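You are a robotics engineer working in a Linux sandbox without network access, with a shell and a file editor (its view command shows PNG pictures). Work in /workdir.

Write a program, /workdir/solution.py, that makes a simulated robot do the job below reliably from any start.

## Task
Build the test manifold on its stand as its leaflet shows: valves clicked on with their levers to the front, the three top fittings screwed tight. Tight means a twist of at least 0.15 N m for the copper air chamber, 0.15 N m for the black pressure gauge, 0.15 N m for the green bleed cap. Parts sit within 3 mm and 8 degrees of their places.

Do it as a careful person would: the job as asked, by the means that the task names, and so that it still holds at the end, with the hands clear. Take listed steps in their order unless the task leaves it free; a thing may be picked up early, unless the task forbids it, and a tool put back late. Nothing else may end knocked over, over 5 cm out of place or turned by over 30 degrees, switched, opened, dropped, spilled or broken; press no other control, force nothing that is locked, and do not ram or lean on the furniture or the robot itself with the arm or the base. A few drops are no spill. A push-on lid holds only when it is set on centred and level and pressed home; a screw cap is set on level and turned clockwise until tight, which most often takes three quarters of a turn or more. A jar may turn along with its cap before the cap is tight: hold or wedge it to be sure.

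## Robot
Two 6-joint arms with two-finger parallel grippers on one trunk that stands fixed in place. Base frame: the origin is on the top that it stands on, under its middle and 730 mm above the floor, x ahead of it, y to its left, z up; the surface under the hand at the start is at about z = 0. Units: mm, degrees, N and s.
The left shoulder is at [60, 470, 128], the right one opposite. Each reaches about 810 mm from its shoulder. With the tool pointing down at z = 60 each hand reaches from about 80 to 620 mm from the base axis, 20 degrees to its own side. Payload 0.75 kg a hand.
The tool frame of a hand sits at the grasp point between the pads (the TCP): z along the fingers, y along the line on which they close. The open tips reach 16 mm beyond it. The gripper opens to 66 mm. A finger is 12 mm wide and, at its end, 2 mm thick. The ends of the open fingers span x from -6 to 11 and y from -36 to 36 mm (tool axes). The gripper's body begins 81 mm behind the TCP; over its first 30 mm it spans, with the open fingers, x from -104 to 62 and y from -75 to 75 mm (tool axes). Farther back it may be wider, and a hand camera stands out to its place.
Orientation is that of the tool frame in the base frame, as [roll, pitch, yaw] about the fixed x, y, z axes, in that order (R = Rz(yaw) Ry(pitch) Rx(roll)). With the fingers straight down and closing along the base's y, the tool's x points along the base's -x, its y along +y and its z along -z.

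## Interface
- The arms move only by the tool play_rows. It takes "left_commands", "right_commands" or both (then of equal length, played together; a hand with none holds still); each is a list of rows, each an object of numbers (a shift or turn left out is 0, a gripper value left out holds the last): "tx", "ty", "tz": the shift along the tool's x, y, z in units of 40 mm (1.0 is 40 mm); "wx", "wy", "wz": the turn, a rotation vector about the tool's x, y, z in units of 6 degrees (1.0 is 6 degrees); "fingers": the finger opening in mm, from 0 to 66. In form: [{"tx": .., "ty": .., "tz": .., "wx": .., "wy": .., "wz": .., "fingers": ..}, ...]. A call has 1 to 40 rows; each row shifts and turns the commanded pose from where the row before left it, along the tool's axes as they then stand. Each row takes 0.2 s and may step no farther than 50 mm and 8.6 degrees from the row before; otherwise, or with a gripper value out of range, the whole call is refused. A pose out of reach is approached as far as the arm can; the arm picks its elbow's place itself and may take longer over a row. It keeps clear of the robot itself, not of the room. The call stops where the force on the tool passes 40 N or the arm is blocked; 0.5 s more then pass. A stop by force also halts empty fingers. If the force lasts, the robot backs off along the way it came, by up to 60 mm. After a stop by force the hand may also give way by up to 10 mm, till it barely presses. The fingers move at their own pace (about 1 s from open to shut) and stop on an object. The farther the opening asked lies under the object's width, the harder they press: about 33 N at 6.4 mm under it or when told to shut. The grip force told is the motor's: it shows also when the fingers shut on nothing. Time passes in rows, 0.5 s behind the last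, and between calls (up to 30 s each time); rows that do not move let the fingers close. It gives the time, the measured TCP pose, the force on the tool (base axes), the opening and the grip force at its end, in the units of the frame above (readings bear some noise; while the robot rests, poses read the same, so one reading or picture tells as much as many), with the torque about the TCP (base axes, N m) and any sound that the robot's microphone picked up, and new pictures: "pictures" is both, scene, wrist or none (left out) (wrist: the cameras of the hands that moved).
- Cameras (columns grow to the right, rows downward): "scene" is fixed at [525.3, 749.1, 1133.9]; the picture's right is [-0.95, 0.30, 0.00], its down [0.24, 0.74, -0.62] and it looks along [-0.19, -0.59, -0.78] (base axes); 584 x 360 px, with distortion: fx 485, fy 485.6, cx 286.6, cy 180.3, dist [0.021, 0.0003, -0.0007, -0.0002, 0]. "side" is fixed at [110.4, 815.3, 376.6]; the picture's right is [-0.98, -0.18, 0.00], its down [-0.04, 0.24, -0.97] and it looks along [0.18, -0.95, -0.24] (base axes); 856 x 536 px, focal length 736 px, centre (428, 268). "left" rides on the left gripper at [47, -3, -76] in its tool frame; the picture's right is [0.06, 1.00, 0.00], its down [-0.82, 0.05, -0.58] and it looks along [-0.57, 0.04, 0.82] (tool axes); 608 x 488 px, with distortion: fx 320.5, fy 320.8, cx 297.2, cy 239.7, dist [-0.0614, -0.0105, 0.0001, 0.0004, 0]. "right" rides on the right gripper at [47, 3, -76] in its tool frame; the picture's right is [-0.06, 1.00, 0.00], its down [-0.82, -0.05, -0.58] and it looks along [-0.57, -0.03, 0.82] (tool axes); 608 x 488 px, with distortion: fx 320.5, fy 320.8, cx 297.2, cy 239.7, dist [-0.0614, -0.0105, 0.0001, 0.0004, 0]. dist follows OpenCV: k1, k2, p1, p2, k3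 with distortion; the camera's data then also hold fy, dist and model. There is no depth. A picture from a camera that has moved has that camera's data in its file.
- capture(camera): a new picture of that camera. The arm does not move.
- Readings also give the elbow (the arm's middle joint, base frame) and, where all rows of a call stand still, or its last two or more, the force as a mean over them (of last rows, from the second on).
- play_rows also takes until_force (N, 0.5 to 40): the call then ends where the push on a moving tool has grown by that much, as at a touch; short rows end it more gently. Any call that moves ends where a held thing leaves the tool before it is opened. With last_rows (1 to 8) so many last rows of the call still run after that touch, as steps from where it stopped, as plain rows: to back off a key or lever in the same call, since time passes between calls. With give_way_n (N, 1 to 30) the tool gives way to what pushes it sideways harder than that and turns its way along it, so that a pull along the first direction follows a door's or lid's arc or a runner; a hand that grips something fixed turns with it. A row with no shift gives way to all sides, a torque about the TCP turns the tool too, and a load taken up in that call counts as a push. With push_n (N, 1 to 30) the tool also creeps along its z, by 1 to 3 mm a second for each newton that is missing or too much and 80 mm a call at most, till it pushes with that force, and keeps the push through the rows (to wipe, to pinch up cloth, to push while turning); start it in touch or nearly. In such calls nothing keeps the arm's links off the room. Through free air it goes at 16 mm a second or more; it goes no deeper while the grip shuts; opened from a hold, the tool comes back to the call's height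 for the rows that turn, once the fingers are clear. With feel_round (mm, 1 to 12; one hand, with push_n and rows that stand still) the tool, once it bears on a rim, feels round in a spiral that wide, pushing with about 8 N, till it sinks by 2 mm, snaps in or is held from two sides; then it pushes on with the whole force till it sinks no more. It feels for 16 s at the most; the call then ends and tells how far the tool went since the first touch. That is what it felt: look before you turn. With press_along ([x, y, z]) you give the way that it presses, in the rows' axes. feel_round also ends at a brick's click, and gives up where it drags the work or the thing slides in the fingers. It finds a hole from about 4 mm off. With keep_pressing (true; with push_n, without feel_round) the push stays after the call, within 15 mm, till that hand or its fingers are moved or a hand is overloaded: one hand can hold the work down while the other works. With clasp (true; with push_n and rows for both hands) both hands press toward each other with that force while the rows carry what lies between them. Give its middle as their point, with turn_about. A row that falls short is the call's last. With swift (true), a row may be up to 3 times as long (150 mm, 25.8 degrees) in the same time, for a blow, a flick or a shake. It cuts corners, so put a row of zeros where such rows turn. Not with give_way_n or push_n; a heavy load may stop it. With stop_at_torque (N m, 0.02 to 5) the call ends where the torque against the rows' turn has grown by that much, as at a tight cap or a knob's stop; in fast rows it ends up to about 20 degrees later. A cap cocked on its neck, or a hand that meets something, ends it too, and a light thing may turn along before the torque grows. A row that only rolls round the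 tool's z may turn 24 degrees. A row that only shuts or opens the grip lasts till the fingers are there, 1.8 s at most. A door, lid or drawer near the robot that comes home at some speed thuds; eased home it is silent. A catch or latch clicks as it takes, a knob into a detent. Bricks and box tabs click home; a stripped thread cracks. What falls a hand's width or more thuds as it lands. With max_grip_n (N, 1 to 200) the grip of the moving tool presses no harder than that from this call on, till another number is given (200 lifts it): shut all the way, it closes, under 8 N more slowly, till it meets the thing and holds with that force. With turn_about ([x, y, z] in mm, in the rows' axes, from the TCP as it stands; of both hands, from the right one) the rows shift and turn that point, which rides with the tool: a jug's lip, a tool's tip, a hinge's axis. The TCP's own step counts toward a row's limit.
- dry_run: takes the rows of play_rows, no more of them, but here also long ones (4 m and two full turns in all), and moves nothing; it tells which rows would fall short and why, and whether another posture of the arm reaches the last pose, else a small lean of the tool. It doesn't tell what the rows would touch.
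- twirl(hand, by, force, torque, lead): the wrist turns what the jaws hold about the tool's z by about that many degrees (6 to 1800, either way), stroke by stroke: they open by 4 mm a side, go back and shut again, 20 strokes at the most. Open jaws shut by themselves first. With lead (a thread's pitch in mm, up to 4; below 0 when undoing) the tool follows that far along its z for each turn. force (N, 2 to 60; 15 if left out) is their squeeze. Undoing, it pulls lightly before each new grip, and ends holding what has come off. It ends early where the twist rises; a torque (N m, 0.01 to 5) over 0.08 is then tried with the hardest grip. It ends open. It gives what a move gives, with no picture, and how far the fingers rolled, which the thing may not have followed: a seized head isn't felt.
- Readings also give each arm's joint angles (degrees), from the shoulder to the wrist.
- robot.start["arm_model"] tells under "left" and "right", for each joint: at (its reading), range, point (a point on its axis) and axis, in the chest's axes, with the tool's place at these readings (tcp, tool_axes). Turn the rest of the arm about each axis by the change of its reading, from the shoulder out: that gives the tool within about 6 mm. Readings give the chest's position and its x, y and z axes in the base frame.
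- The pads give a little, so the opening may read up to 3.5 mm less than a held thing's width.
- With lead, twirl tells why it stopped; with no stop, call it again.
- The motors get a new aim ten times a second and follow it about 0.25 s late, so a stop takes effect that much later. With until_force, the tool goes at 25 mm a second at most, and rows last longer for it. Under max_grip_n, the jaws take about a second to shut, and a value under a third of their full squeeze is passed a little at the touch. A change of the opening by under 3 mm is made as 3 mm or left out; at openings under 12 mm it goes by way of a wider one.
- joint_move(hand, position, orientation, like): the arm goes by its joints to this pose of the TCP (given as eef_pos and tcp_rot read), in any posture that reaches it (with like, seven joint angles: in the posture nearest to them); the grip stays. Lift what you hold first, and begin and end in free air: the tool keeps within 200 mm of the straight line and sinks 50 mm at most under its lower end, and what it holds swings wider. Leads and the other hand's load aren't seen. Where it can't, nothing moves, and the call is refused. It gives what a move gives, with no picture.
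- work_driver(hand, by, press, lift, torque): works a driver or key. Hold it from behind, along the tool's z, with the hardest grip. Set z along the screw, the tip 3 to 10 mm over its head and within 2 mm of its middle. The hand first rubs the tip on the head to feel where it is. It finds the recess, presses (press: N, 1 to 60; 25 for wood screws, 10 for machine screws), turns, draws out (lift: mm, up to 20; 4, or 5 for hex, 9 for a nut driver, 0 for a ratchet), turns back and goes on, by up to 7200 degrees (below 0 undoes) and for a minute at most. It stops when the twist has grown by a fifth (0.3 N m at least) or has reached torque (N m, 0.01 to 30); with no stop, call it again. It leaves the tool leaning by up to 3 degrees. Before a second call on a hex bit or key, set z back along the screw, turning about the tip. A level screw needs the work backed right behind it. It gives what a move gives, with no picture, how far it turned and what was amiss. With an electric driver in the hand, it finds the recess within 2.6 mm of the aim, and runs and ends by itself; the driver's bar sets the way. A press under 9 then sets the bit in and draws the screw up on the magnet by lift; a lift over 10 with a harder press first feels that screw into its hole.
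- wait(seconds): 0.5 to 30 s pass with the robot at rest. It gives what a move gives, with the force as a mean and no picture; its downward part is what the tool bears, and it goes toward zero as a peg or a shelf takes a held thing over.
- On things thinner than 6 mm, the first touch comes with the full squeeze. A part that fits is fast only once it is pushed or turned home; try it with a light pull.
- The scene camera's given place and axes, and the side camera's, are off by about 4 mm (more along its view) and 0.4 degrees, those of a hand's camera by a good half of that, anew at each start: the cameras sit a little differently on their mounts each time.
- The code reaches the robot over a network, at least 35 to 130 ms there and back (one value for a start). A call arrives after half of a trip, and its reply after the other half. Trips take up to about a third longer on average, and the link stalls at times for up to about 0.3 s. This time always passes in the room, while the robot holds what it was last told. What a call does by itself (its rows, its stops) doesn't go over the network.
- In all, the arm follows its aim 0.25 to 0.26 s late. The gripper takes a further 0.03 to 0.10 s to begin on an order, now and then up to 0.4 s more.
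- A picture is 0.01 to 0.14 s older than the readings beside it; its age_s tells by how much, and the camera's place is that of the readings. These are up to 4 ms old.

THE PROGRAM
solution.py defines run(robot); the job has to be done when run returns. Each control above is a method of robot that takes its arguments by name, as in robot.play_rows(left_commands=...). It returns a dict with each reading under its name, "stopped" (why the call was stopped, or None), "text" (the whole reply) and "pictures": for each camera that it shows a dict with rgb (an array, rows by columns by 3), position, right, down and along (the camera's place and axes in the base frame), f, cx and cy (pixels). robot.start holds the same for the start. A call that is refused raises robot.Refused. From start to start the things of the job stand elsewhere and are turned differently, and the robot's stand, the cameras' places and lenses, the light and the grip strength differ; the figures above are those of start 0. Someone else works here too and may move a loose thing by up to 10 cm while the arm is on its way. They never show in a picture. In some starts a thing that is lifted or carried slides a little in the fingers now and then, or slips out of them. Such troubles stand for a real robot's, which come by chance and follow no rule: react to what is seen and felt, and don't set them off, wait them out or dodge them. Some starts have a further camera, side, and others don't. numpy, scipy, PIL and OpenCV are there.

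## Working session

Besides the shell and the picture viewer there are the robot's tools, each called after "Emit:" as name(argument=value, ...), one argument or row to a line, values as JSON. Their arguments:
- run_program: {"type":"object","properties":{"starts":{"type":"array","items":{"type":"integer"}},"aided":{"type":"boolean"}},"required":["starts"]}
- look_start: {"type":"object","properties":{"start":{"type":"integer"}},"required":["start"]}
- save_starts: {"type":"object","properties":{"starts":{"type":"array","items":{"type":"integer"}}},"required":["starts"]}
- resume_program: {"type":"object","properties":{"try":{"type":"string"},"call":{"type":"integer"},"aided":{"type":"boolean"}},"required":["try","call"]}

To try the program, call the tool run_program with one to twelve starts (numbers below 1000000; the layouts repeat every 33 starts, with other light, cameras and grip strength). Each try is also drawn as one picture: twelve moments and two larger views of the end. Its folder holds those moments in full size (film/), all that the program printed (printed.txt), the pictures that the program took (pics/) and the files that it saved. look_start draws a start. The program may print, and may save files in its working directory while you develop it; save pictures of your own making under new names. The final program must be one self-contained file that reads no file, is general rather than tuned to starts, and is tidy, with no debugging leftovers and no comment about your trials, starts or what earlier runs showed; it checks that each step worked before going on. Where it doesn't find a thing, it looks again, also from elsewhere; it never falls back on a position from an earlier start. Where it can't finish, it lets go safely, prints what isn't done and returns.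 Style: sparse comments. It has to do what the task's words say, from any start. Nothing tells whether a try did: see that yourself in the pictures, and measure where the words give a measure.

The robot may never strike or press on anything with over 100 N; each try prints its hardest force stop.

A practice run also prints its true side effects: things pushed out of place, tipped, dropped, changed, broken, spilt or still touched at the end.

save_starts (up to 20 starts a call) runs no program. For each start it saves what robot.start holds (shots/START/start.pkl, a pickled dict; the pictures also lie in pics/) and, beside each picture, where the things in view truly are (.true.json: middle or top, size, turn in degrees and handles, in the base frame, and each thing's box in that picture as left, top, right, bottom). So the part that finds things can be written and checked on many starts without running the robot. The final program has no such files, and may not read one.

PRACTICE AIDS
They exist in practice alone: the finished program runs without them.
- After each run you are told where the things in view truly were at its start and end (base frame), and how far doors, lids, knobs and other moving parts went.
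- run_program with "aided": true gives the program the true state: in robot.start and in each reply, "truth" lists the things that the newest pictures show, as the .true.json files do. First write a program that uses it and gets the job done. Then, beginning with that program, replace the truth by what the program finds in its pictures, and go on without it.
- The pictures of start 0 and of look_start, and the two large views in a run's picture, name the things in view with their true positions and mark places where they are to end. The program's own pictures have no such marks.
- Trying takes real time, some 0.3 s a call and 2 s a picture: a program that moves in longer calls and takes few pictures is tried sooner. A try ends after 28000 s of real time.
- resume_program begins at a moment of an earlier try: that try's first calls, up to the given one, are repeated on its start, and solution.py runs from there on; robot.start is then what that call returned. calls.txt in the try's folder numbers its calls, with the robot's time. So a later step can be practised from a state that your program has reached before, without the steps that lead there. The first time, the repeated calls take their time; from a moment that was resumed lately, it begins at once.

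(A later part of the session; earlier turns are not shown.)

Emit:
run_program(
  starts=[46,517,500,113,114,115,116,117,118,119,120,122],
  aided=false,
)

```text
start 46: the program ran to its end; ended at 1961 s after 932 calls; force stops 0; side effects: none; picture: runs/039_start46/film.png
truly, at the start (base frame, mm): copper pipe middle [474.0, 198.0, 62.0], turned -88.0 degrees; copper pipe middle [418.0, 196.0, 62.0], turned -88.0 degrees; copper pipe middle [362.0, 194.0, 62.0], turned -88.0 degrees; foam pipe sleeve middle [289.0, 273.0, 27.0], turned 140.0 degrees; foam pipe sleeve middle [165.0, -58.0, 27.0], turned 157.0 degrees; brass header middle [204.0, -287.0, 39.0], turned 179.0 degrees; red shut-off valve middle [337.0, 118.0, 26.0], turned -157.0 degrees; yellow shut-off valve middle [147.0, 114.0, 14.0], turned 125.0 degrees; blue shut-off valve middle [461.0, 115.0, 47.0], turned -88.0 degrees; copper air chamber middle [411.0, -229.0, 18.0], turned 65.0 degrees; black pressure gauge middle [227.0, -427.0, 25.0], turned -49.0 degrees; green bleed cap middle [354.0, -121.0, 26.0], turned -87.0 degrees; owners label middle [470.0, 385.0, 75.0], turned -90.0 degrees; pipe peg board middle [360.0, 153.0, 15.0], turned -88.0 degrees; blue touch-up pot middle [355.0, 375.0, 24.0], turned -90.0 degrees; label feeder middle [496.0, 385.0, 38.0], turned -90.0 degrees
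truly, at the end (base frame, mm): copper pipe middle [359.0, -170.0, 130.0], turned 56.0 degrees; copper pipe middle [360.0, -90.0, 130.0], turned -124.0 degrees; copper pipe middle [360.0, -10.0, 130.0], turned -104.0 degrees; foam pipe sleeve middle [359.0, -170.0, 127.0], turned -149.0 degrees; foam pipe sleeve middle [360.0, -9.0, 127.0], turned 131.0 degrees; brass header middle [359.0, -90.0, 192.0], turned -90.0 degrees; red shut-off valve middle [354.0, -10.0, 65.0], turned -91.0 degrees; yellow shut-off valve middle [354.0, -90.0, 65.0], turned -91.0 degrees; blue shut-off valve middle [353.0, -170.0, 65.0], turned -91.0 degrees; copper air chamber middle [359.0, -10.0, 251.0], turned -114.0 degrees; black pressure gauge middle [359.0, -90.0, 231.0], turned -60.0 degrees; green bleed cap middle [358.0, -170.0, 226.0], turned -84.0 degrees; red key box middle [260.0, 375.0, 15.0], turned -87.0 degrees; blue touch-up pot middle [355.0, 375.0, 24.0], turned -90.0 degrees; yellow knob box middle [260.0, 465.0, 18.0], turned -87.0 degrees; green touch-up pot middle [355.0, 465.0, 24.0], turned -90.0 degrees
The red valve has clicked on
Something was heard to fall
Mishap: the yellow slipped out
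The yellow valve has clicked on
The blue valve has clicked on
Mishap: the sleeve 2 is not seen in the hand
Mishap: the header is not in its place
The cap is tight: 0.23 N m
Mishap: the gauge has slid in the fingers
The gauge is tight: 0.34 N m
The chamber is tight: 0.23 N m

start 517: the program ran to its end; ended at 2169 s after 1067 calls; force stops 0; side effects: none; picture: runs/039_start517/film.png
truly, at the start (base frame, mm): copper pipe middle [507.0, 216.0, 62.0], turned -99.0 degrees; copper pipe middle [452.0, 224.0, 62.0], turned -99.0 degrees; copper pipe middle [397.0, 233.0, 62.0], turned -99.0 degrees; foam pipe sleeve middle [215.0, 34.0, 27.0], turned 76.0 degrees; foam pipe sleeve middle [158.0, 201.0, 27.0], turned 165.0 degrees; brass header middle [277.0, -240.0, 24.0], turned -35.0 degrees; red shut-off valve middle [370.0, 170.0, 26.0], turned 111.0 degrees; yellow shut-off valve middle [190.0, 91.0, 14.0], turned -12.0 degrees; blue shut-off valve middle [479.0, 137.0, 47.0], turned -99.0 degrees; copper air chamber middle [390.0, -119.0, 26.0], turned 160.0 degrees; black pressure gauge middle [497.0, -352.0, 31.0], turned 163.0 degrees; green bleed cap middle [181.0, -104.0, 14.0], turned 90.0 degrees; pipe peg board middle [388.0, 194.0, 15.0], turned -99.0 degrees; owners label middle [470.0, 385.0, 75.0], turned -90.0 degrees; blue touch-up pot middle [355.0, 375.0, 24.0], turned -90.0 degrees; red key box middle [260.0, 375.0, 15.0], turned -87.0 degrees
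truly, at the end (base frame, mm): copper pipe middle [359.0, -170.0, 130.0], turned 32.0 degrees; copper pipe middle [360.0, -90.0, 130.0], turned -123.0 degrees; copper pipe middle [360.0, -10.0, 130.0], turned -126.0 degrees; foam pipe sleeve middle [360.0, -10.0, 127.0], turned 67.0 degrees; foam pipe sleeve middle [359.0, -170.0, 127.0], turned 30.0 degrees; brass header middle [359.0, -90.0, 192.0], turned -90.0 degrees; red shut-off valve middle [354.0, -10.0, 65.0], turned -91.0 degrees; yellow shut-off valve middle [354.0, -90.0, 65.0], turned -91.0 degrees; blue shut-off valve middle [353.0, -170.0, 65.0], turned -92.0 degrees; copper air chamber middle [359.0, -10.0, 251.0], turned 8.0 degrees; black pressure gauge middle [359.0, -90.0, 231.0], turned 109.0 degrees; green bleed cap middle [359.0, -170.0, 226.0], turned 131.0 degrees; red key box middle [260.0, 375.0, 15.0], turned -87.0 degrees; blue touch-up pot middle [355.0, 375.0, 24.0], turned -90.0 degrees; yellow knob box middle [260.0, 465.0, 18.0], turned -87.0 degrees; green touch-up pot middle [355.0, 465.0, 24.0], turned -90.0 degrees
Mishap: the right hand met something
The red valve has clicked on
The yellow valve has clicked on
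The blue valve has clicked on
Mishap: out of reach
Mishap: the left hand met something
The cap finds no thread
Mishap: the right hand met something
The cap is tight: 0.24 N m
The gauge is tight: 0.24 N m
The chamber is tight: 0.23 N m

start 500: the program ran to its end; ended at 1646 s after 798 calls; force stops 0; side effects: none; picture: runs/039_start500/film.png
truly, at the start (base frame, mm): copper pipe middle [458.0, 95.0, 62.0], turned -89.0 degrees; copper pipe middle [402.0, 94.0, 62.0], turned -89.0 degrees; copper pipe middle [346.0, 93.0, 62.0], turned -89.0 degrees; foam pipe sleeve middle [100.0, -5.0, 27.0], turned 68.0 degrees; foam pipe sleeve middle [302.0, -34.0, 25.0], turned -3.0 degrees; brass header middle [158.0, -183.0, 32.0], turned 90.0 degrees; red shut-off valve middle [368.0, 11.0, 47.0], turned -89.0 degrees; yellow shut-off valve middle [269.0, 22.0, 26.0], turned 165.0 degrees; blue shut-off valve middle [424.0, 38.0, 26.0], turned 122.0 degrees; copper air chamber middle [369.0, -541.0, 13.0], turned 37.0 degrees; black pressure gauge middle [487.0, -510.0, 19.0], turned 40.0 degrees; green bleed cap middle [347.0, -558.0, 14.0], turned -170.0 degrees; pipe peg board middle [344.0, 53.0, 15.0], turned -89.0 degrees; blue touch-up pot middle [305.0, 275.0, 24.0], turned -90.0 degrees; owners label middle [420.0, 285.0, 75.0], turned -90.0 degrees; red key box middle [210.0, 275.0, 15.0], turned -87.0 degrees
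truly, at the end (base frame, mm): copper pipe middle [310.0, -270.0, 130.0], turned 26.0 degrees; copper pipe middle [310.0, -190.0, 130.0], turned -102.0 degrees; copper pipe middle [310.0, -110.0, 130.0], turned -80.0 degrees; foam pipe sleeve middle [309.0, -270.0, 127.0], turned -7.0 degrees; foam pipe sleeve middle [310.0, -110.0, 127.0], turned 110.0 degrees; brass header middle [310.0, -190.0, 192.0], turned -90.0 degrees; red shut-off valve middle [304.0, -110.0, 65.0], turned -91.0 degrees; yellow shut-off valve middle [303.0, -190.0, 65.0], turned -90.0 degrees; blue shut-off valve middle [303.0, -271.0, 65.0], turned -82.0 degrees; copper air chamber middle [310.0, -110.0, 251.0], turned 155.0 degrees; black pressure gauge middle [310.0, -190.0, 231.0], turned 111.0 degrees; green bleed cap middle [309.0, -270.0, 226.0], turned 167.0 degrees; yellow knob box middle [210.0, 365.0, 18.0], turned -87.0 degrees; green touch-up pot middle [305.0, 365.0, 24.0], turned -90.0 degrees; red key box middle [210.0, 275.0, 15.0], turned -87.0 degrees; blue touch-up pot middle [305.0, 275.0, 24.0], turned -90.0 degrees
The red valve has clicked on
Mishap: things have moved
Mishap: things have moved
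The yellow valve has clicked on
The blue valve has clicked on
The cap finds no thread
The cap is tight: 0.22 N m
The gauge is tight: 0.25 N m
The chamber is tight: 0.24 N m

start 113: the program ran to its end; ended at 2242 s after 1205 calls; force stops 0; side effects: none; picture: runs/039_start113/film.png
truly, at the start (base frame, mm): copper pipe middle [476.0, 149.0, 62.0], turned -98.0 degrees; copper pipe middle [420.0, 157.0, 62.0], turned -98.0 degrees; copper pipe middle [365.0, 165.0, 62.0], turned -98.0 degrees; foam pipe sleeve middle [430.0, 259.0, 27.0], turned 11.0 degrees; foam pipe sleeve middle [189.0, 143.0, 27.0], turned -117.0 degrees; brass header middle [258.0, -326.0, 44.0], turned 52.0 degrees; red shut-off valve middle [373.0, 81.0, 47.0], turned -98.0 degrees; yellow shut-off valve middle [310.0, 99.0, 26.0], turned 96.0 degrees; blue shut-off valve middle [448.0, 70.0, 47.0], turned -98.0 degrees; copper air chamber middle [232.0, -110.0, 14.0], turned -70.0 degrees; black pressure gauge middle [420.0, -147.0, 21.0], turned 144.0 degrees; green bleed cap middle [534.0, -212.0, 14.0], turned 145.0 degrees; owners label middle [470.0, 385.0, 75.0], turned -90.0 degrees; blue touch-up pot middle [355.0, 375.0, 24.0], turned -90.0 degrees; pipe peg board middle [356.0, 126.0, 15.0], turned -98.0 degrees; red key box middle [260.0, 375.0, 15.0], turned -87.0 degrees
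truly, at the end (base frame, mm): copper pipe middle [359.0, -170.0, 130.0], turned 57.0 degrees; copper pipe middle [360.0, -90.0, 130.0], turned -114.0 degrees; copper pipe middle [360.0, -10.0, 130.0], turned -79.0 degrees; foam pipe sleeve middle [359.0, -170.0, 127.0], turned -18.0 degrees; foam pipe sleeve middle [360.0, -10.0, 127.0], turned 100.0 degrees; brass header middle [360.0, -90.0, 192.0], turned -90.0 degrees; red shut-off valve middle [353.0, -10.0, 65.0], turned -90.0 degrees; yellow shut-off valve middle [353.0, -90.0, 65.0], turned -90.0 degrees; blue shut-off valve middle [353.0, -170.0, 65.0], turned -90.0 degrees; copper air chamber middle [360.0, -10.0, 251.0], turned 51.0 degrees; black pressure gauge middle [360.0, -90.0, 231.0], turned -140.0 degrees; green bleed cap middle [359.0, -170.0, 226.0], turned 120.0 degrees; red key box middle [260.0, 375.0, 15.0], turned -87.0 degrees; blue touch-up pot middle [355.0, 375.0, 24.0], turned -90.0 degrees; yellow knob box middle [260.0, 465.0, 18.0], turned -87.0 degrees; green touch-up pot middle [355.0, 465.0, 24.0], turned -90.0 degrees
The red valve has clicked on
The yellow valve has clicked on
The blue valve has clicked on
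Mishap: the pipe 1 slipped out
Mishap: the pipe 2 slipped out
Mishap: out of reach
The cap finds no thread
The cap is tight: 0.23 N m
The gauge is tight: 0.21 N m
The chamber is tight: 0.21 N m

start 114: the program ran to its end; ended at 1614 s after 798 calls; force stops 0; side effects: none; picture: runs/039_start114/film.png
truly, at the start (base frame, mm): copper pipe middle [365.0, 204.0, 62.0], turned -90.0 degrees; copper pipe middle [309.0, 204.0, 62.0], turned -90.0 degrees; copper pipe middle [253.0, 204.0, 62.0], turned -90.0 degrees; foam pipe sleeve middle [314.0, -46.0, 39.0], turned -43.0 degrees; foam pipe sleeve middle [106.0, -151.0, 27.0], turned 77.0 degrees; brass header middle [504.0, -399.0, 32.0], turned -158.0 degrees; red shut-off valve middle [237.0, 131.0, 26.0], turned 153.0 degrees; yellow shut-off valve middle [121.0, 130.0, 26.0], turned -42.0 degrees; blue shut-off valve middle [332.0, 148.0, 26.0], turned 107.0 degrees; copper air chamber middle [185.0, -305.0, 25.0], turned 63.0 degrees; black pressure gauge middle [193.0, -214.0, 19.0], turned -80.0 degrees; green bleed cap middle [182.0, -426.0, 14.0], turned 113.0 degrees; pipe peg board middle [250.0, 164.0, 15.0], turned -90.0 degrees; fittings peg board middle [320.0, -325.0, 11.0], turned -90.0 degrees; leaflet middle [566.0, 25.0, 133.0], turned -98.0 degrees; owners label middle [420.0, 385.0, 75.0], turned -90.0 degrees
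truly, at the end (base frame, mm): copper pipe middle [310.0, -170.0, 130.0], turned 55.0 degrees; copper pipe middle [310.0, -10.0, 130.0], turned -36.0 degrees; copper pipe middle [310.0, -90.0, 130.0], turned -101.0 degrees; foam pipe sleeve middle [310.0, -170.0, 127.0], turned -33.0 degrees; foam pipe sleeve middle [310.0, -10.0, 127.0], turned 43.0 degrees; brass header middle [310.0, -90.0, 192.0], turned -90.0 degrees; red shut-off valve middle [304.0, -10.0, 65.0], turned -92.0 degrees; yellow shut-off valve middle [304.0, -90.0, 65.0], turned -91.0 degrees; blue shut-off valve middle [303.0, -170.0, 65.0], turned -90.0 degrees; copper air chamber middle [310.0, -10.0, 251.0], turned -140.0 degrees; black pressure gauge middle [310.0, -90.0, 231.0], turned -150.0 degrees; green bleed cap middle [310.0, -170.0, 226.0], turned -113.0 degrees; red key box middle [210.0, 375.0, 15.0], turned -87.0 degrees; blue touch-up pot middle [305.0, 375.0, 24.0], turned -90.0 degrees; owners label middle [420.0, 385.0, 75.0], turned -90.0 degrees; yellow knob box middle [210.0, 465.0, 18.0], turned -87.0 degrees
The red valve has clicked on
The yellow valve has clicked on
The blue valve has clicked on
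The cap is tight: 0.27 N m
The gauge is tight: 0.22 N m
The chamber is tight: 0.25 N m

start 115: the program ran to its end; ended at 1861 s after 958 calls; force stops 0; side effects: none; picture: runs/039_start115/film.png
truly, at the start (base frame, mm): copper pipe middle [513.0, 189.0, 62.0], turned -101.0 degrees; copper pipe middle [458.0, 199.0, 62.0], turned -101.0 degrees; copper pipe middle [403.0, 210.0, 62.0], turned -101.0 degrees; foam pipe sleeve middle [173.0, -68.0, 27.0], turned 168.0 degrees; foam pipe sleeve middle [172.0, -6.0, 27.0], turned 97.0 degrees; brass header middle [161.0, -264.0, 32.0], turned 109.0 degrees; red shut-off valve middle [342.0, 110.0, 25.0], turned -103.0 degrees; yellow shut-off valve middle [285.0, 148.0, 47.0], turned -101.0 degrees; blue shut-off valve middle [529.0, 107.0, 22.0], turned -17.0 degrees; copper air chamber middle [487.0, -195.0, 14.0], turned 176.0 degrees; black pressure gauge middle [328.0, -121.0, 31.0], turned -178.0 degrees; green bleed cap middle [219.0, -443.0, 14.0], turned 156.0 degrees; pipe peg board middle [393.0, 171.0, 15.0], turned -101.0 degrees; fittings peg board middle [370.0, -325.0, 11.0], turned -90.0 degrees; blue touch-up pot middle [355.0, 375.0, 24.0], turned -90.0 degrees; owners label middle [470.0, 385.0, 75.0], turned -90.0 degrees
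truly, at the end (base frame, mm): copper pipe middle [358.0, -170.0, 130.0], turned 11.0 degrees; copper pipe middle [359.0, -90.0, 130.0], turned -123.0 degrees; copper pipe middle [360.0, -10.0, 130.0], turned -127.0 degrees; foam pipe sleeve middle [358.0, -170.0, 127.0], turned 121.0 degrees; foam pipe sleeve middle [361.0, -10.0, 127.0], turned 66.0 degrees; brass header middle [359.0, -90.0, 192.0], turned -91.0 degrees; red shut-off valve middle [354.0, -10.0, 65.0], turned -91.0 degrees; yellow shut-off valve middle [353.0, -90.0, 65.0], turned -89.0 degrees; blue shut-off valve middle [353.0, -170.0, 65.0], turned -91.0 degrees; copper air chamber middle [359.0, -10.0, 251.0], turned 60.0 degrees; black pressure gauge middle [359.0, -90.0, 231.0], turned -111.0 degrees; green bleed cap middle [358.0, -170.0, 227.0], turned 173.0 degrees; red key box middle [260.0, 375.0, 15.0], turned -87.0 degrees; blue touch-up pot middle [355.0, 375.0, 24.0], turned -90.0 degrees; yellow knob box middle [260.0, 465.0, 18.0], turned -87.0 degrees; green touch-up pot middle [355.0, 465.0, 24.0], turned -90.0 degrees
The red valve has clicked on
The yellow valve has clicked on
The blue valve has clicked on
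Mishap: out of reach
The cap finds no thread
The cap is tight: 0.23 N m
The gauge is tight: 0.22 N m
The chamber is tight: 0.26 N m

start 116: the program ran to its end; ended at 1779 s after 902 calls; force stops 0; side effects: none; picture: runs/039_start116/film.png
truly, at the start (base frame, mm): copper pipe middle [338.0, 212.0, 62.0], turned -68.0 degrees; copper pipe middle [286.0, 192.0, 62.0], turned -68.0 degrees; copper pipe middle [234.0, 171.0, 62.0], turned -68.0 degrees; foam pipe sleeve middle [48.0, 192.0, 16.0], turned 45.0 degrees; foam pipe sleeve middle [407.0, 94.0, 27.0], turned 117.0 degrees; brass header middle [197.0, -169.0, 32.0], turned 2.0 degrees; red shut-off valve middle [217.0, 70.0, 26.0], turned -5.0 degrees; yellow shut-off valve middle [118.0, 35.0, 23.0], turned -123.0 degrees; blue shut-off valve middle [386.0, 144.0, 27.0], turned -162.0 degrees; copper air chamber middle [237.0, -446.0, 14.0], turned -153.0 degrees; black pressure gauge middle [437.0, -97.0, 19.0], turned 16.0 degrees; green bleed cap middle [422.0, -356.0, 26.0], turned -178.0 degrees; pipe peg board middle [246.0, 133.0, 15.0], turned -68.0 degrees; fittings peg board middle [375.0, -320.0, 11.0], turned -92.0 degrees; blue touch-up pot middle [355.0, 375.0, 24.0], turned -90.0 degrees; owners label middle [470.0, 385.0, 75.0], turned -90.0 degrees
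truly, at the end (base frame, mm): copper pipe middle [360.0, -170.0, 130.0], turned 33.0 degrees; copper pipe middle [360.0, -90.0, 130.0], turned -104.0 degrees; copper pipe middle [360.0, -10.0, 130.0], turned -80.0 degrees; foam pipe sleeve middle [359.0, -170.0, 127.0], turned 23.0 degrees; foam pipe sleeve middle [360.0, -10.0, 127.0], turned 53.0 degrees; brass header middle [360.0, -90.0, 192.0], turned -90.0 degrees; red shut-off valve middle [354.0, -10.0, 65.0], turned -90.0 degrees; yellow shut-off valve middle [354.0, -90.0, 65.0], turned -91.0 degrees; blue shut-off valve middle [353.0, -170.0, 65.0], turned -92.0 degrees; copper air chamber middle [360.0, -10.0, 251.0], turned 55.0 degrees; black pressure gauge middle [360.0, -90.0, 231.0], turned 85.0 degrees; green bleed cap middle [360.0, -170.0, 226.0], turned -129.0 degrees; red key box middle [260.0, 375.0, 15.0], turned -87.0 degrees; blue touch-up pot middle [355.0, 375.0, 24.0], turned -90.0 degrees; yellow knob box middle [260.0, 465.0, 18.0], turned -87.0 degrees; green touch-up pot middle [355.0, 465.0, 24.0], turned -90.0 degrees
The red valve has clicked on
The yellow valve has clicked on
The blue valve has clicked on
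Something was heard to fall
Mishap: the pipe 2 slipped out
Something was heard to fall
Mishap: the pipe 3 slipped out
Mishap: the sleeve 2 has slid in the fingers
The cap finds no thread
The cap is tight: 0.22 N m
The gauge is tight: 0.22 N m
The chamber is tight: 0.26 N m

start 117: the program ran to its end; ended at 1695 s after 825 calls; force stops 3, the hardest at 40 N; side effects: none; picture: runs/039_start117/film.png
truly, at the start (base frame, mm): copper pipe middle [423.0, 151.0, 62.0], turned -101.0 degrees; copper pipe middle [368.0, 161.0, 62.0], turned -101.0 degrees; copper pipe middle [313.0, 171.0, 62.0], turned -101.0 degrees; foam pipe sleeve middle [183.0, -82.0, 27.0], turned 142.0 degrees; foam pipe sleeve middle [214.0, -130.0, 16.0], turned 82.0 degrees; brass header middle [352.0, -321.0, 44.0], turned -101.0 degrees; red shut-off valve middle [296.0, 90.0, 26.0], turned -71.0 degrees; yellow shut-off valve middle [143.0, 131.0, 17.0], turned 171.0 degrees; blue shut-off valve middle [447.0, 53.0, 21.0], turned -29.0 degrees; copper air chamber middle [440.0, -238.0, 14.0], turned 70.0 degrees; black pressure gauge middle [444.0, -396.0, 31.0], turned -109.0 degrees; green bleed cap middle [462.0, -149.0, 14.0], turned -157.0 degrees; pipe peg board middle [303.0, 133.0, 15.0], turned -101.0 degrees; fittings peg board middle [313.0, -392.0, 11.0], turned -92.0 degrees; leaflet middle [609.0, -168.0, 133.0], turned -90.0 degrees; owners label middle [420.0, 335.0, 75.0], turned -90.0 degrees
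truly, at the end (base frame, mm): copper pipe middle [310.0, -220.0, 130.0], turned 31.0 degrees; copper pipe middle [310.0, -140.0, 130.0], turned 32.0 degrees; copper pipe middle [310.0, -60.0, 130.0], turned -127.0 degrees; foam pipe sleeve middle [310.0, -60.0, 127.0], turned 135.0 degrees; foam pipe sleeve middle [310.0, -220.0, 127.0], turned -97.0 degrees; brass header middle [310.0, -140.0, 192.0], turned -90.0 degrees; red shut-off valve middle [304.0, -60.0, 65.0], turned -93.0 degrees; yellow shut-off valve middle [304.0, -140.0, 65.0], turned -91.0 degrees; blue shut-off valve middle [304.0, -220.0, 65.0], turned 90.0 degrees; copper air chamber middle [310.0, -60.0, 251.0], turned 28.0 degrees; black pressure gauge middle [310.0, -140.0, 231.0], turned -54.0 degrees; green bleed cap middle [310.0, -220.0, 226.0], turned -122.0 degrees; red key box middle [210.0, 325.0, 15.0], turned -87.0 degrees; blue touch-up pot middle [305.0, 325.0, 24.0], turned -90.0 degrees; yellow knob box middle [210.0, 415.0, 18.0], turned -87.0 degrees; green touch-up pot middle [305.0, 415.0, 24.0], turned -90.0 degrees
The red valve has clicked on
The yellow valve has clicked on
Mishap: the right arm was stopped: stopped in row 3 (right hand): the force on the tool passed its limit at 40 N (the readings are from after the stop); the commanded pose is now the measured one
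Mishap: the right arm was stopped: stopped in row 3 (right hand): the force on the tool passed its limit at 40 N (the readings are from after the stop); the commanded pose is now the measured one
Mishap: the blue has not clicked
Mishap: the blue has not clicked
The blue valve is pressed home, but no click was heard
The cap is tight: 0.23 N m
The gauge is tight: 0.23 N m
The chamber is tight: 0.22 N m

start 118: the program ran to its end; ended at 1664 s after 810 calls; force stops 0; side effects: none; picture: runs/039_start118/film.png
truly, at the start (base frame, mm): copper pipe middle [520.0, 203.0, 62.0], turned -91.0 degrees; copper pipe middle [464.0, 204.0, 62.0], turned -91.0 degrees; copper pipe middle [408.0, 204.0, 62.0], turned -91.0 degrees; foam pipe sleeve middle [187.0, 165.0, 27.0], turned -84.0 degrees; foam pipe sleeve middle [348.0, -123.0, 39.0], turned 105.0 degrees; brass header middle [200.0, -261.0, 32.0], turned -156.0 degrees; red shut-off valve middle [326.0, 139.0, 28.0], turned 162.0 degrees; yellow shut-off valve middle [234.0, 117.0, 14.0], turned -168.0 degrees; blue shut-off valve middle [503.0, 121.0, 47.0], turned -91.0 degrees; copper air chamber middle [448.0, -100.0, 14.0], turned 166.0 degrees; black pressure gauge middle [528.0, -361.0, 31.0], turned -76.0 degrees; green bleed cap middle [336.0, -57.0, 26.0], turned 29.0 degrees; owners label middle [470.0, 385.0, 75.0], turned -90.0 degrees; blue touch-up pot middle [355.0, 375.0, 24.0], turned -90.0 degrees; pipe peg board middle [405.0, 164.0, 15.0], turned -91.0 degrees; red key box middle [260.0, 375.0, 15.0], turned -87.0 degrees
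truly, at the end (base frame, mm): copper pipe middle [360.0, -170.0, 130.0], turned 46.0 degrees; copper pipe middle [360.0, -90.0, 130.0], turned -126.0 degrees; copper pipe middle [360.0, -10.0, 130.0], turned -102.0 degrees; foam pipe sleeve middle [360.0, -170.0, 127.0], turned -111.0 degrees; foam pipe sleeve middle [360.0, -10.0, 127.0], turned 112.0 degrees; brass header middle [360.0, -90.0, 192.0], turned -90.0 degrees; red shut-off valve middle [353.0, -10.0, 65.0], turned -90.0 degrees; yellow shut-off valve middle [354.0, -90.0, 65.0], turned -91.0 degrees; blue shut-off valve middle [354.0, -170.0, 65.0], turned -91.0 degrees; copper air chamber middle [360.0, -10.0, 251.0], turned 6.0 degrees; black pressure gauge middle [360.0, -90.0, 231.0], turned -115.0 degrees; green bleed cap middle [361.0, -170.0, 226.0], turned 14.0 degrees; red key box middle [260.0, 375.0, 15.0], turned -87.0 degrees; blue touch-up pot middle [355.0, 375.0, 24.0], turned -90.0 degrees; yellow knob box middle [260.0, 465.0, 18.0], turned -87.0 degrees; green touch-up pot middle [355.0, 465.0, 24.0], turned -90.0 degrees
The red valve has clicked on
The yellow valve has clicked on
Mishap: the left hand met something
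The blue valve has clicked on
Mishap: out of reach
The cap is tight: 0.23 N m
The gauge is tight: 0.22 N m
The chamber is tight: 0.22 N m

start 119: the program ran to its end; ended at 1830 s after 936 calls; force stops 0; side effects: none; picture: runs/039_start119/film.png
truly, at the start (base frame, mm): copper pipe middle [481.0, 196.0, 62.0], turned -89.0 degrees; copper pipe middle [425.0, 195.0, 62.0], turned -89.0 degrees; copper pipe middle [369.0, 194.0, 62.0], turned -89.0 degrees; foam pipe sleeve middle [173.0, 104.0, 27.0], turned 127.0 degrees; foam pipe sleeve middle [302.0, -37.0, 27.0], turned -89.0 degrees; brass header middle [472.0, -460.0, 32.0], turned -8.0 degrees; red shut-off valve middle [449.0, 107.0, 26.0], turned -40.0 degrees; yellow shut-off valve middle [330.0, 106.0, 26.0], turned -68.0 degrees; blue shut-off valve middle [527.0, 123.0, 20.0], turned 0.0 degrees; copper air chamber middle [172.0, -224.0, 14.0], turned -134.0 degrees; black pressure gauge middle [165.0, -132.0, 19.0], turned -24.0 degrees; green bleed cap middle [411.0, -275.0, 26.0], turned 37.0 degrees; pipe peg board middle [366.0, 154.0, 15.0], turned -89.0 degrees; owners label middle [470.0, 385.0, 75.0], turned -90.0 degrees; blue touch-up pot middle [355.0, 375.0, 24.0], turned -90.0 degrees; red key box middle [260.0, 375.0, 15.0], turned -87.0 degrees
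truly, at the end (base frame, mm): copper pipe middle [360.0, -170.0, 130.0], turned 34.0 degrees; copper pipe middle [360.0, -90.0, 130.0], turned -102.0 degrees; copper pipe middle [360.0, -10.0, 130.0], turned -103.0 degrees; foam pipe sleeve middle [360.0, -170.0, 127.0], turned 92.0 degrees; foam pipe sleeve middle [360.0, -10.0, 127.0], turned 21.0 degrees; brass header middle [360.0, -90.0, 192.0], turned -90.0 degrees; red shut-off valve middle [354.0, -10.0, 65.0], turned -91.0 degrees; yellow shut-off valve middle [354.0, -90.0, 65.0], turned -91.0 degrees; blue shut-off valve middle [353.0, -170.0, 65.0], turned -91.0 degrees; copper air chamber middle [361.0, -10.0, 251.0], turned 36.0 degrees; black pressure gauge middle [360.0, -90.0, 231.0], turned -48.0 degrees; green bleed cap middle [360.0, -170.0, 226.0], turned 108.0 degrees; red key box middle [260.0, 375.0, 15.0], turned -87.0 degrees; blue touch-up pot middle [355.0, 375.0, 24.0], turned -90.0 degrees; yellow knob box middle [260.0, 465.0, 18.0], turned -87.0 degrees; green touch-up pot middle [355.0, 465.0, 24.0], turned -90.0 degrees
The red valve has clicked on
The yellow valve has clicked on
The blue valve has clicked on
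Mishap: the header is not in its place
Mishap: things have moved
The cap finds no thread
The cap is tight: 0.23 N m
The gauge is tight: 0.22 N m
The chamber is tight: 0.24 N m

start 120: the program ran to its end; ended at 2310 s after 1205 calls; force stops 0; side effects: none; picture: runs/039_start120/film.png
truly, at the start (base frame, mm): copper pipe middle [440.0, 168.0, 62.0], turned -106.0 degrees; copper pipe middle [386.0, 183.0, 62.0], turned -106.0 degrees; copper pipe middle [332.0, 199.0, 62.0], turned -106.0 degrees; foam pipe sleeve middle [577.0, 160.0, 27.0], turned 65.0 degrees; foam pipe sleeve middle [160.0, -109.0, 27.0], turned -162.0 degrees; brass header middle [300.0, -449.0, 39.0], turned 105.0 degrees; red shut-off valve middle [282.0, 131.0, 26.0], turned -144.0 degrees; yellow shut-off valve middle [148.0, 168.0, 19.0], turned -132.0 degrees; blue shut-off valve middle [458.0, 87.0, 22.0], turned -34.0 degrees; copper air chamber middle [273.0, -229.0, 14.0], turned 71.0 degrees; black pressure gauge middle [432.0, -98.0, 25.0], turned -94.0 degrees; green bleed cap middle [470.0, -182.0, 14.0], turned 56.0 degrees; pipe peg board middle [318.0, 161.0, 15.0], turned -106.0 degrees; blue touch-up pot middle [355.0, 375.0, 24.0], turned -90.0 degrees; red key box middle [260.0, 375.0, 15.0], turned -87.0 degrees; fittings peg board middle [305.0, -329.0, 11.0], turned -98.0 degrees
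truly, at the end (base frame, mm): copper pipe middle [361.0, -170.0, 130.0], turned 180.0 degrees; copper pipe middle [360.0, -10.0, 130.0], turned -128.0 degrees; copper pipe middle [360.0, -90.0, 130.0], turned -103.0 degrees; foam pipe sleeve middle [360.0, -170.0, 127.0], turned 11.0 degrees; foam pipe sleeve middle [360.0, -10.0, 127.0], turned 180.0 degrees; brass header middle [361.0, -90.0, 192.0], turned -90.0 degrees; red shut-off valve middle [354.0, -10.0, 65.0], turned -91.0 degrees; yellow shut-off valve middle [354.0, -90.0, 65.0], turned -91.0 degrees; blue shut-off valve middle [354.0, -169.0, 65.0], turned 82.0 degrees; copper air chamber middle [360.0, -10.0, 251.0], turned 164.0 degrees; black pressure gauge middle [361.0, -90.0, 231.0], turned -81.0 degrees; green bleed cap middle [361.0, -170.0, 226.0], turned 80.0 degrees; red key box middle [260.0, 375.0, 15.0], turned -87.0 degrees; blue touch-up pot middle [355.0, 375.0, 24.0], turned -90.0 degrees; yellow knob box middle [260.0, 465.0, 18.0], turned -87.0 degrees; fittings peg board middle [305.0, -330.0, 11.0], turned -98.0 degrees
The red valve has clicked on
The yellow valve has clicked on
Mishap: the blue has slid in the fingers
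Mishap: the blue has not clicked
Mishap: the blue has not clicked
The blue valve is pressed home, but no click was heard
Something was heard to fall
Mishap: the pipe 3 slipped out
Mishap: the header does not go in
Mishap: there is no way to take the blue
Mishap: there is no way to take the blue
The cap is tight: 0.21 N m
The gauge is tight: 0.21 N m
The chamber is tight: 0.25 N m

start 122: the program ran to its end; ended at 1904 s after 945 calls; force stops 0; side effects: none; picture: runs/039_start122/film.png
truly, at the start (base frame, mm): copper pipe middle [432.0, 207.0, 62.0], turned -105.0 degrees; copper pipe middle [378.0, 221.0, 62.0], turned -105.0 degrees; copper pipe middle [324.0, 235.0, 62.0], turned -105.0 degrees; foam pipe sleeve middle [521.0, 213.0, 16.0], turned -95.0 degrees; foam pipe sleeve middle [430.0, 298.0, 16.0], turned -17.0 degrees; brass header middle [149.0, -86.0, 32.0], turned 109.0 degrees; red shut-off valve middle [378.0, 157.0, 26.0], turned 134.0 degrees; yellow shut-off valve middle [278.0, 189.0, 26.0], turned 58.0 degrees; blue shut-off valve middle [459.0, 123.0, 20.0], turned -67.0 degrees; copper air chamber middle [281.0, -336.0, 26.0], turned -37.0 degrees; black pressure gauge middle [185.0, -298.0, 19.0], turned -166.0 degrees; green bleed cap middle [344.0, -444.0, 26.0], turned 69.0 degrees; pipe peg board middle [311.0, 197.0, 15.0], turned -105.0 degrees; blue touch-up pot middle [355.0, 375.0, 24.0], turned -90.0 degrees; red key box middle [260.0, 375.0, 15.0], turned -87.0 degrees; owners label middle [470.0, 385.0, 75.0], turned -90.0 degrees
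truly, at the end (base frame, mm): copper pipe middle [360.0, -170.0, 130.0], turned 57.0 degrees; copper pipe middle [360.0, -90.0, 130.0], turned -124.0 degrees; copper pipe middle [360.0, -10.0, 130.0], turned -141.0 degrees; foam pipe sleeve middle [360.0, -170.0, 127.0], turned -50.0 degrees; foam pipe sleeve middle [360.0, -10.0, 127.0], turned -57.0 degrees; brass header middle [360.0, -90.0, 192.0], turned -90.0 degrees; red shut-off valve middle [354.0, -10.0, 65.0], turned -90.0 degrees; yellow shut-off valve middle [354.0, -90.0, 65.0], turned -90.0 degrees; blue shut-off valve middle [353.0, -170.0, 65.0], turned -90.0 degrees; copper air chamber middle [359.0, -10.0, 251.0], turned -109.0 degrees; black pressure gauge middle [360.0, -90.0, 231.0], turned 146.0 degrees; green bleed cap middle [360.0, -170.0, 226.0], turned 105.0 degrees; red key box middle [260.0, 375.0, 15.0], turned -87.0 degrees; blue touch-up pot middle [355.0, 375.0, 24.0], turned -90.0 degrees; fittings peg board middle [340.0, -367.0, 11.0], turned -110.0 degrees; yellow knob box middle [260.0, 465.0, 18.0], turned -87.0 degrees
The red valve has clicked on
The yellow valve has clicked on
The blue valve has clicked on
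Mishap: the blue is not in its place
Mishap: the sleeve 1 has slid in the fingers
Mishap: the sleeve 1 has slid in the fingers
The cap finds no thread
The cap is tight: 0.23 N m
The gauge is tight: 0.22 N m
The chamber is tight: 0.27 N m
```

```bash
cd /workdir/runs; for d in 036_start*; do echo "$d: $(tr '\n' ';' < $d/printed.txt | sed 's/The //g; s/ valve has clicked on/ click/g; s/ is tight://g; s/ N m//g')"; done
```

```text
036_start*: bash: 036_start*/printed.txt: No such file or directory
```

```bash
cd /workdir
ls runs | tail -16 | tr '\n' ' '; python - <<'E'
import cv2,glob,numpy as np
rows=[]
for s in (117,120,500):
    fs=sorted(glob.glob(f'/workdir/runs/039_start{s}/pics/*.png'),key=lambda f:int(f.split('/')[-1].split('_')[0]))[-3:]
    rows.append(np.hstack([cv2.resize(np.clip(cv2.imread(f)[:400]*1.4,0,255).astype(np.uint8),None,fx=.85,fy=.85,interpolation=cv2.INTER_AREA) for f in fs]))
cv2.imwrite('/workdir/v/m.png',np.vstack(rows))
E
```

```text
035_start108 035_start109 035_start110 035_start111 039_start113 039_start114 039_start115 039_start116 039_start117 039_start118 039_start119 039_start120 039_start122 039_start46 039_start500 039_start517 
```

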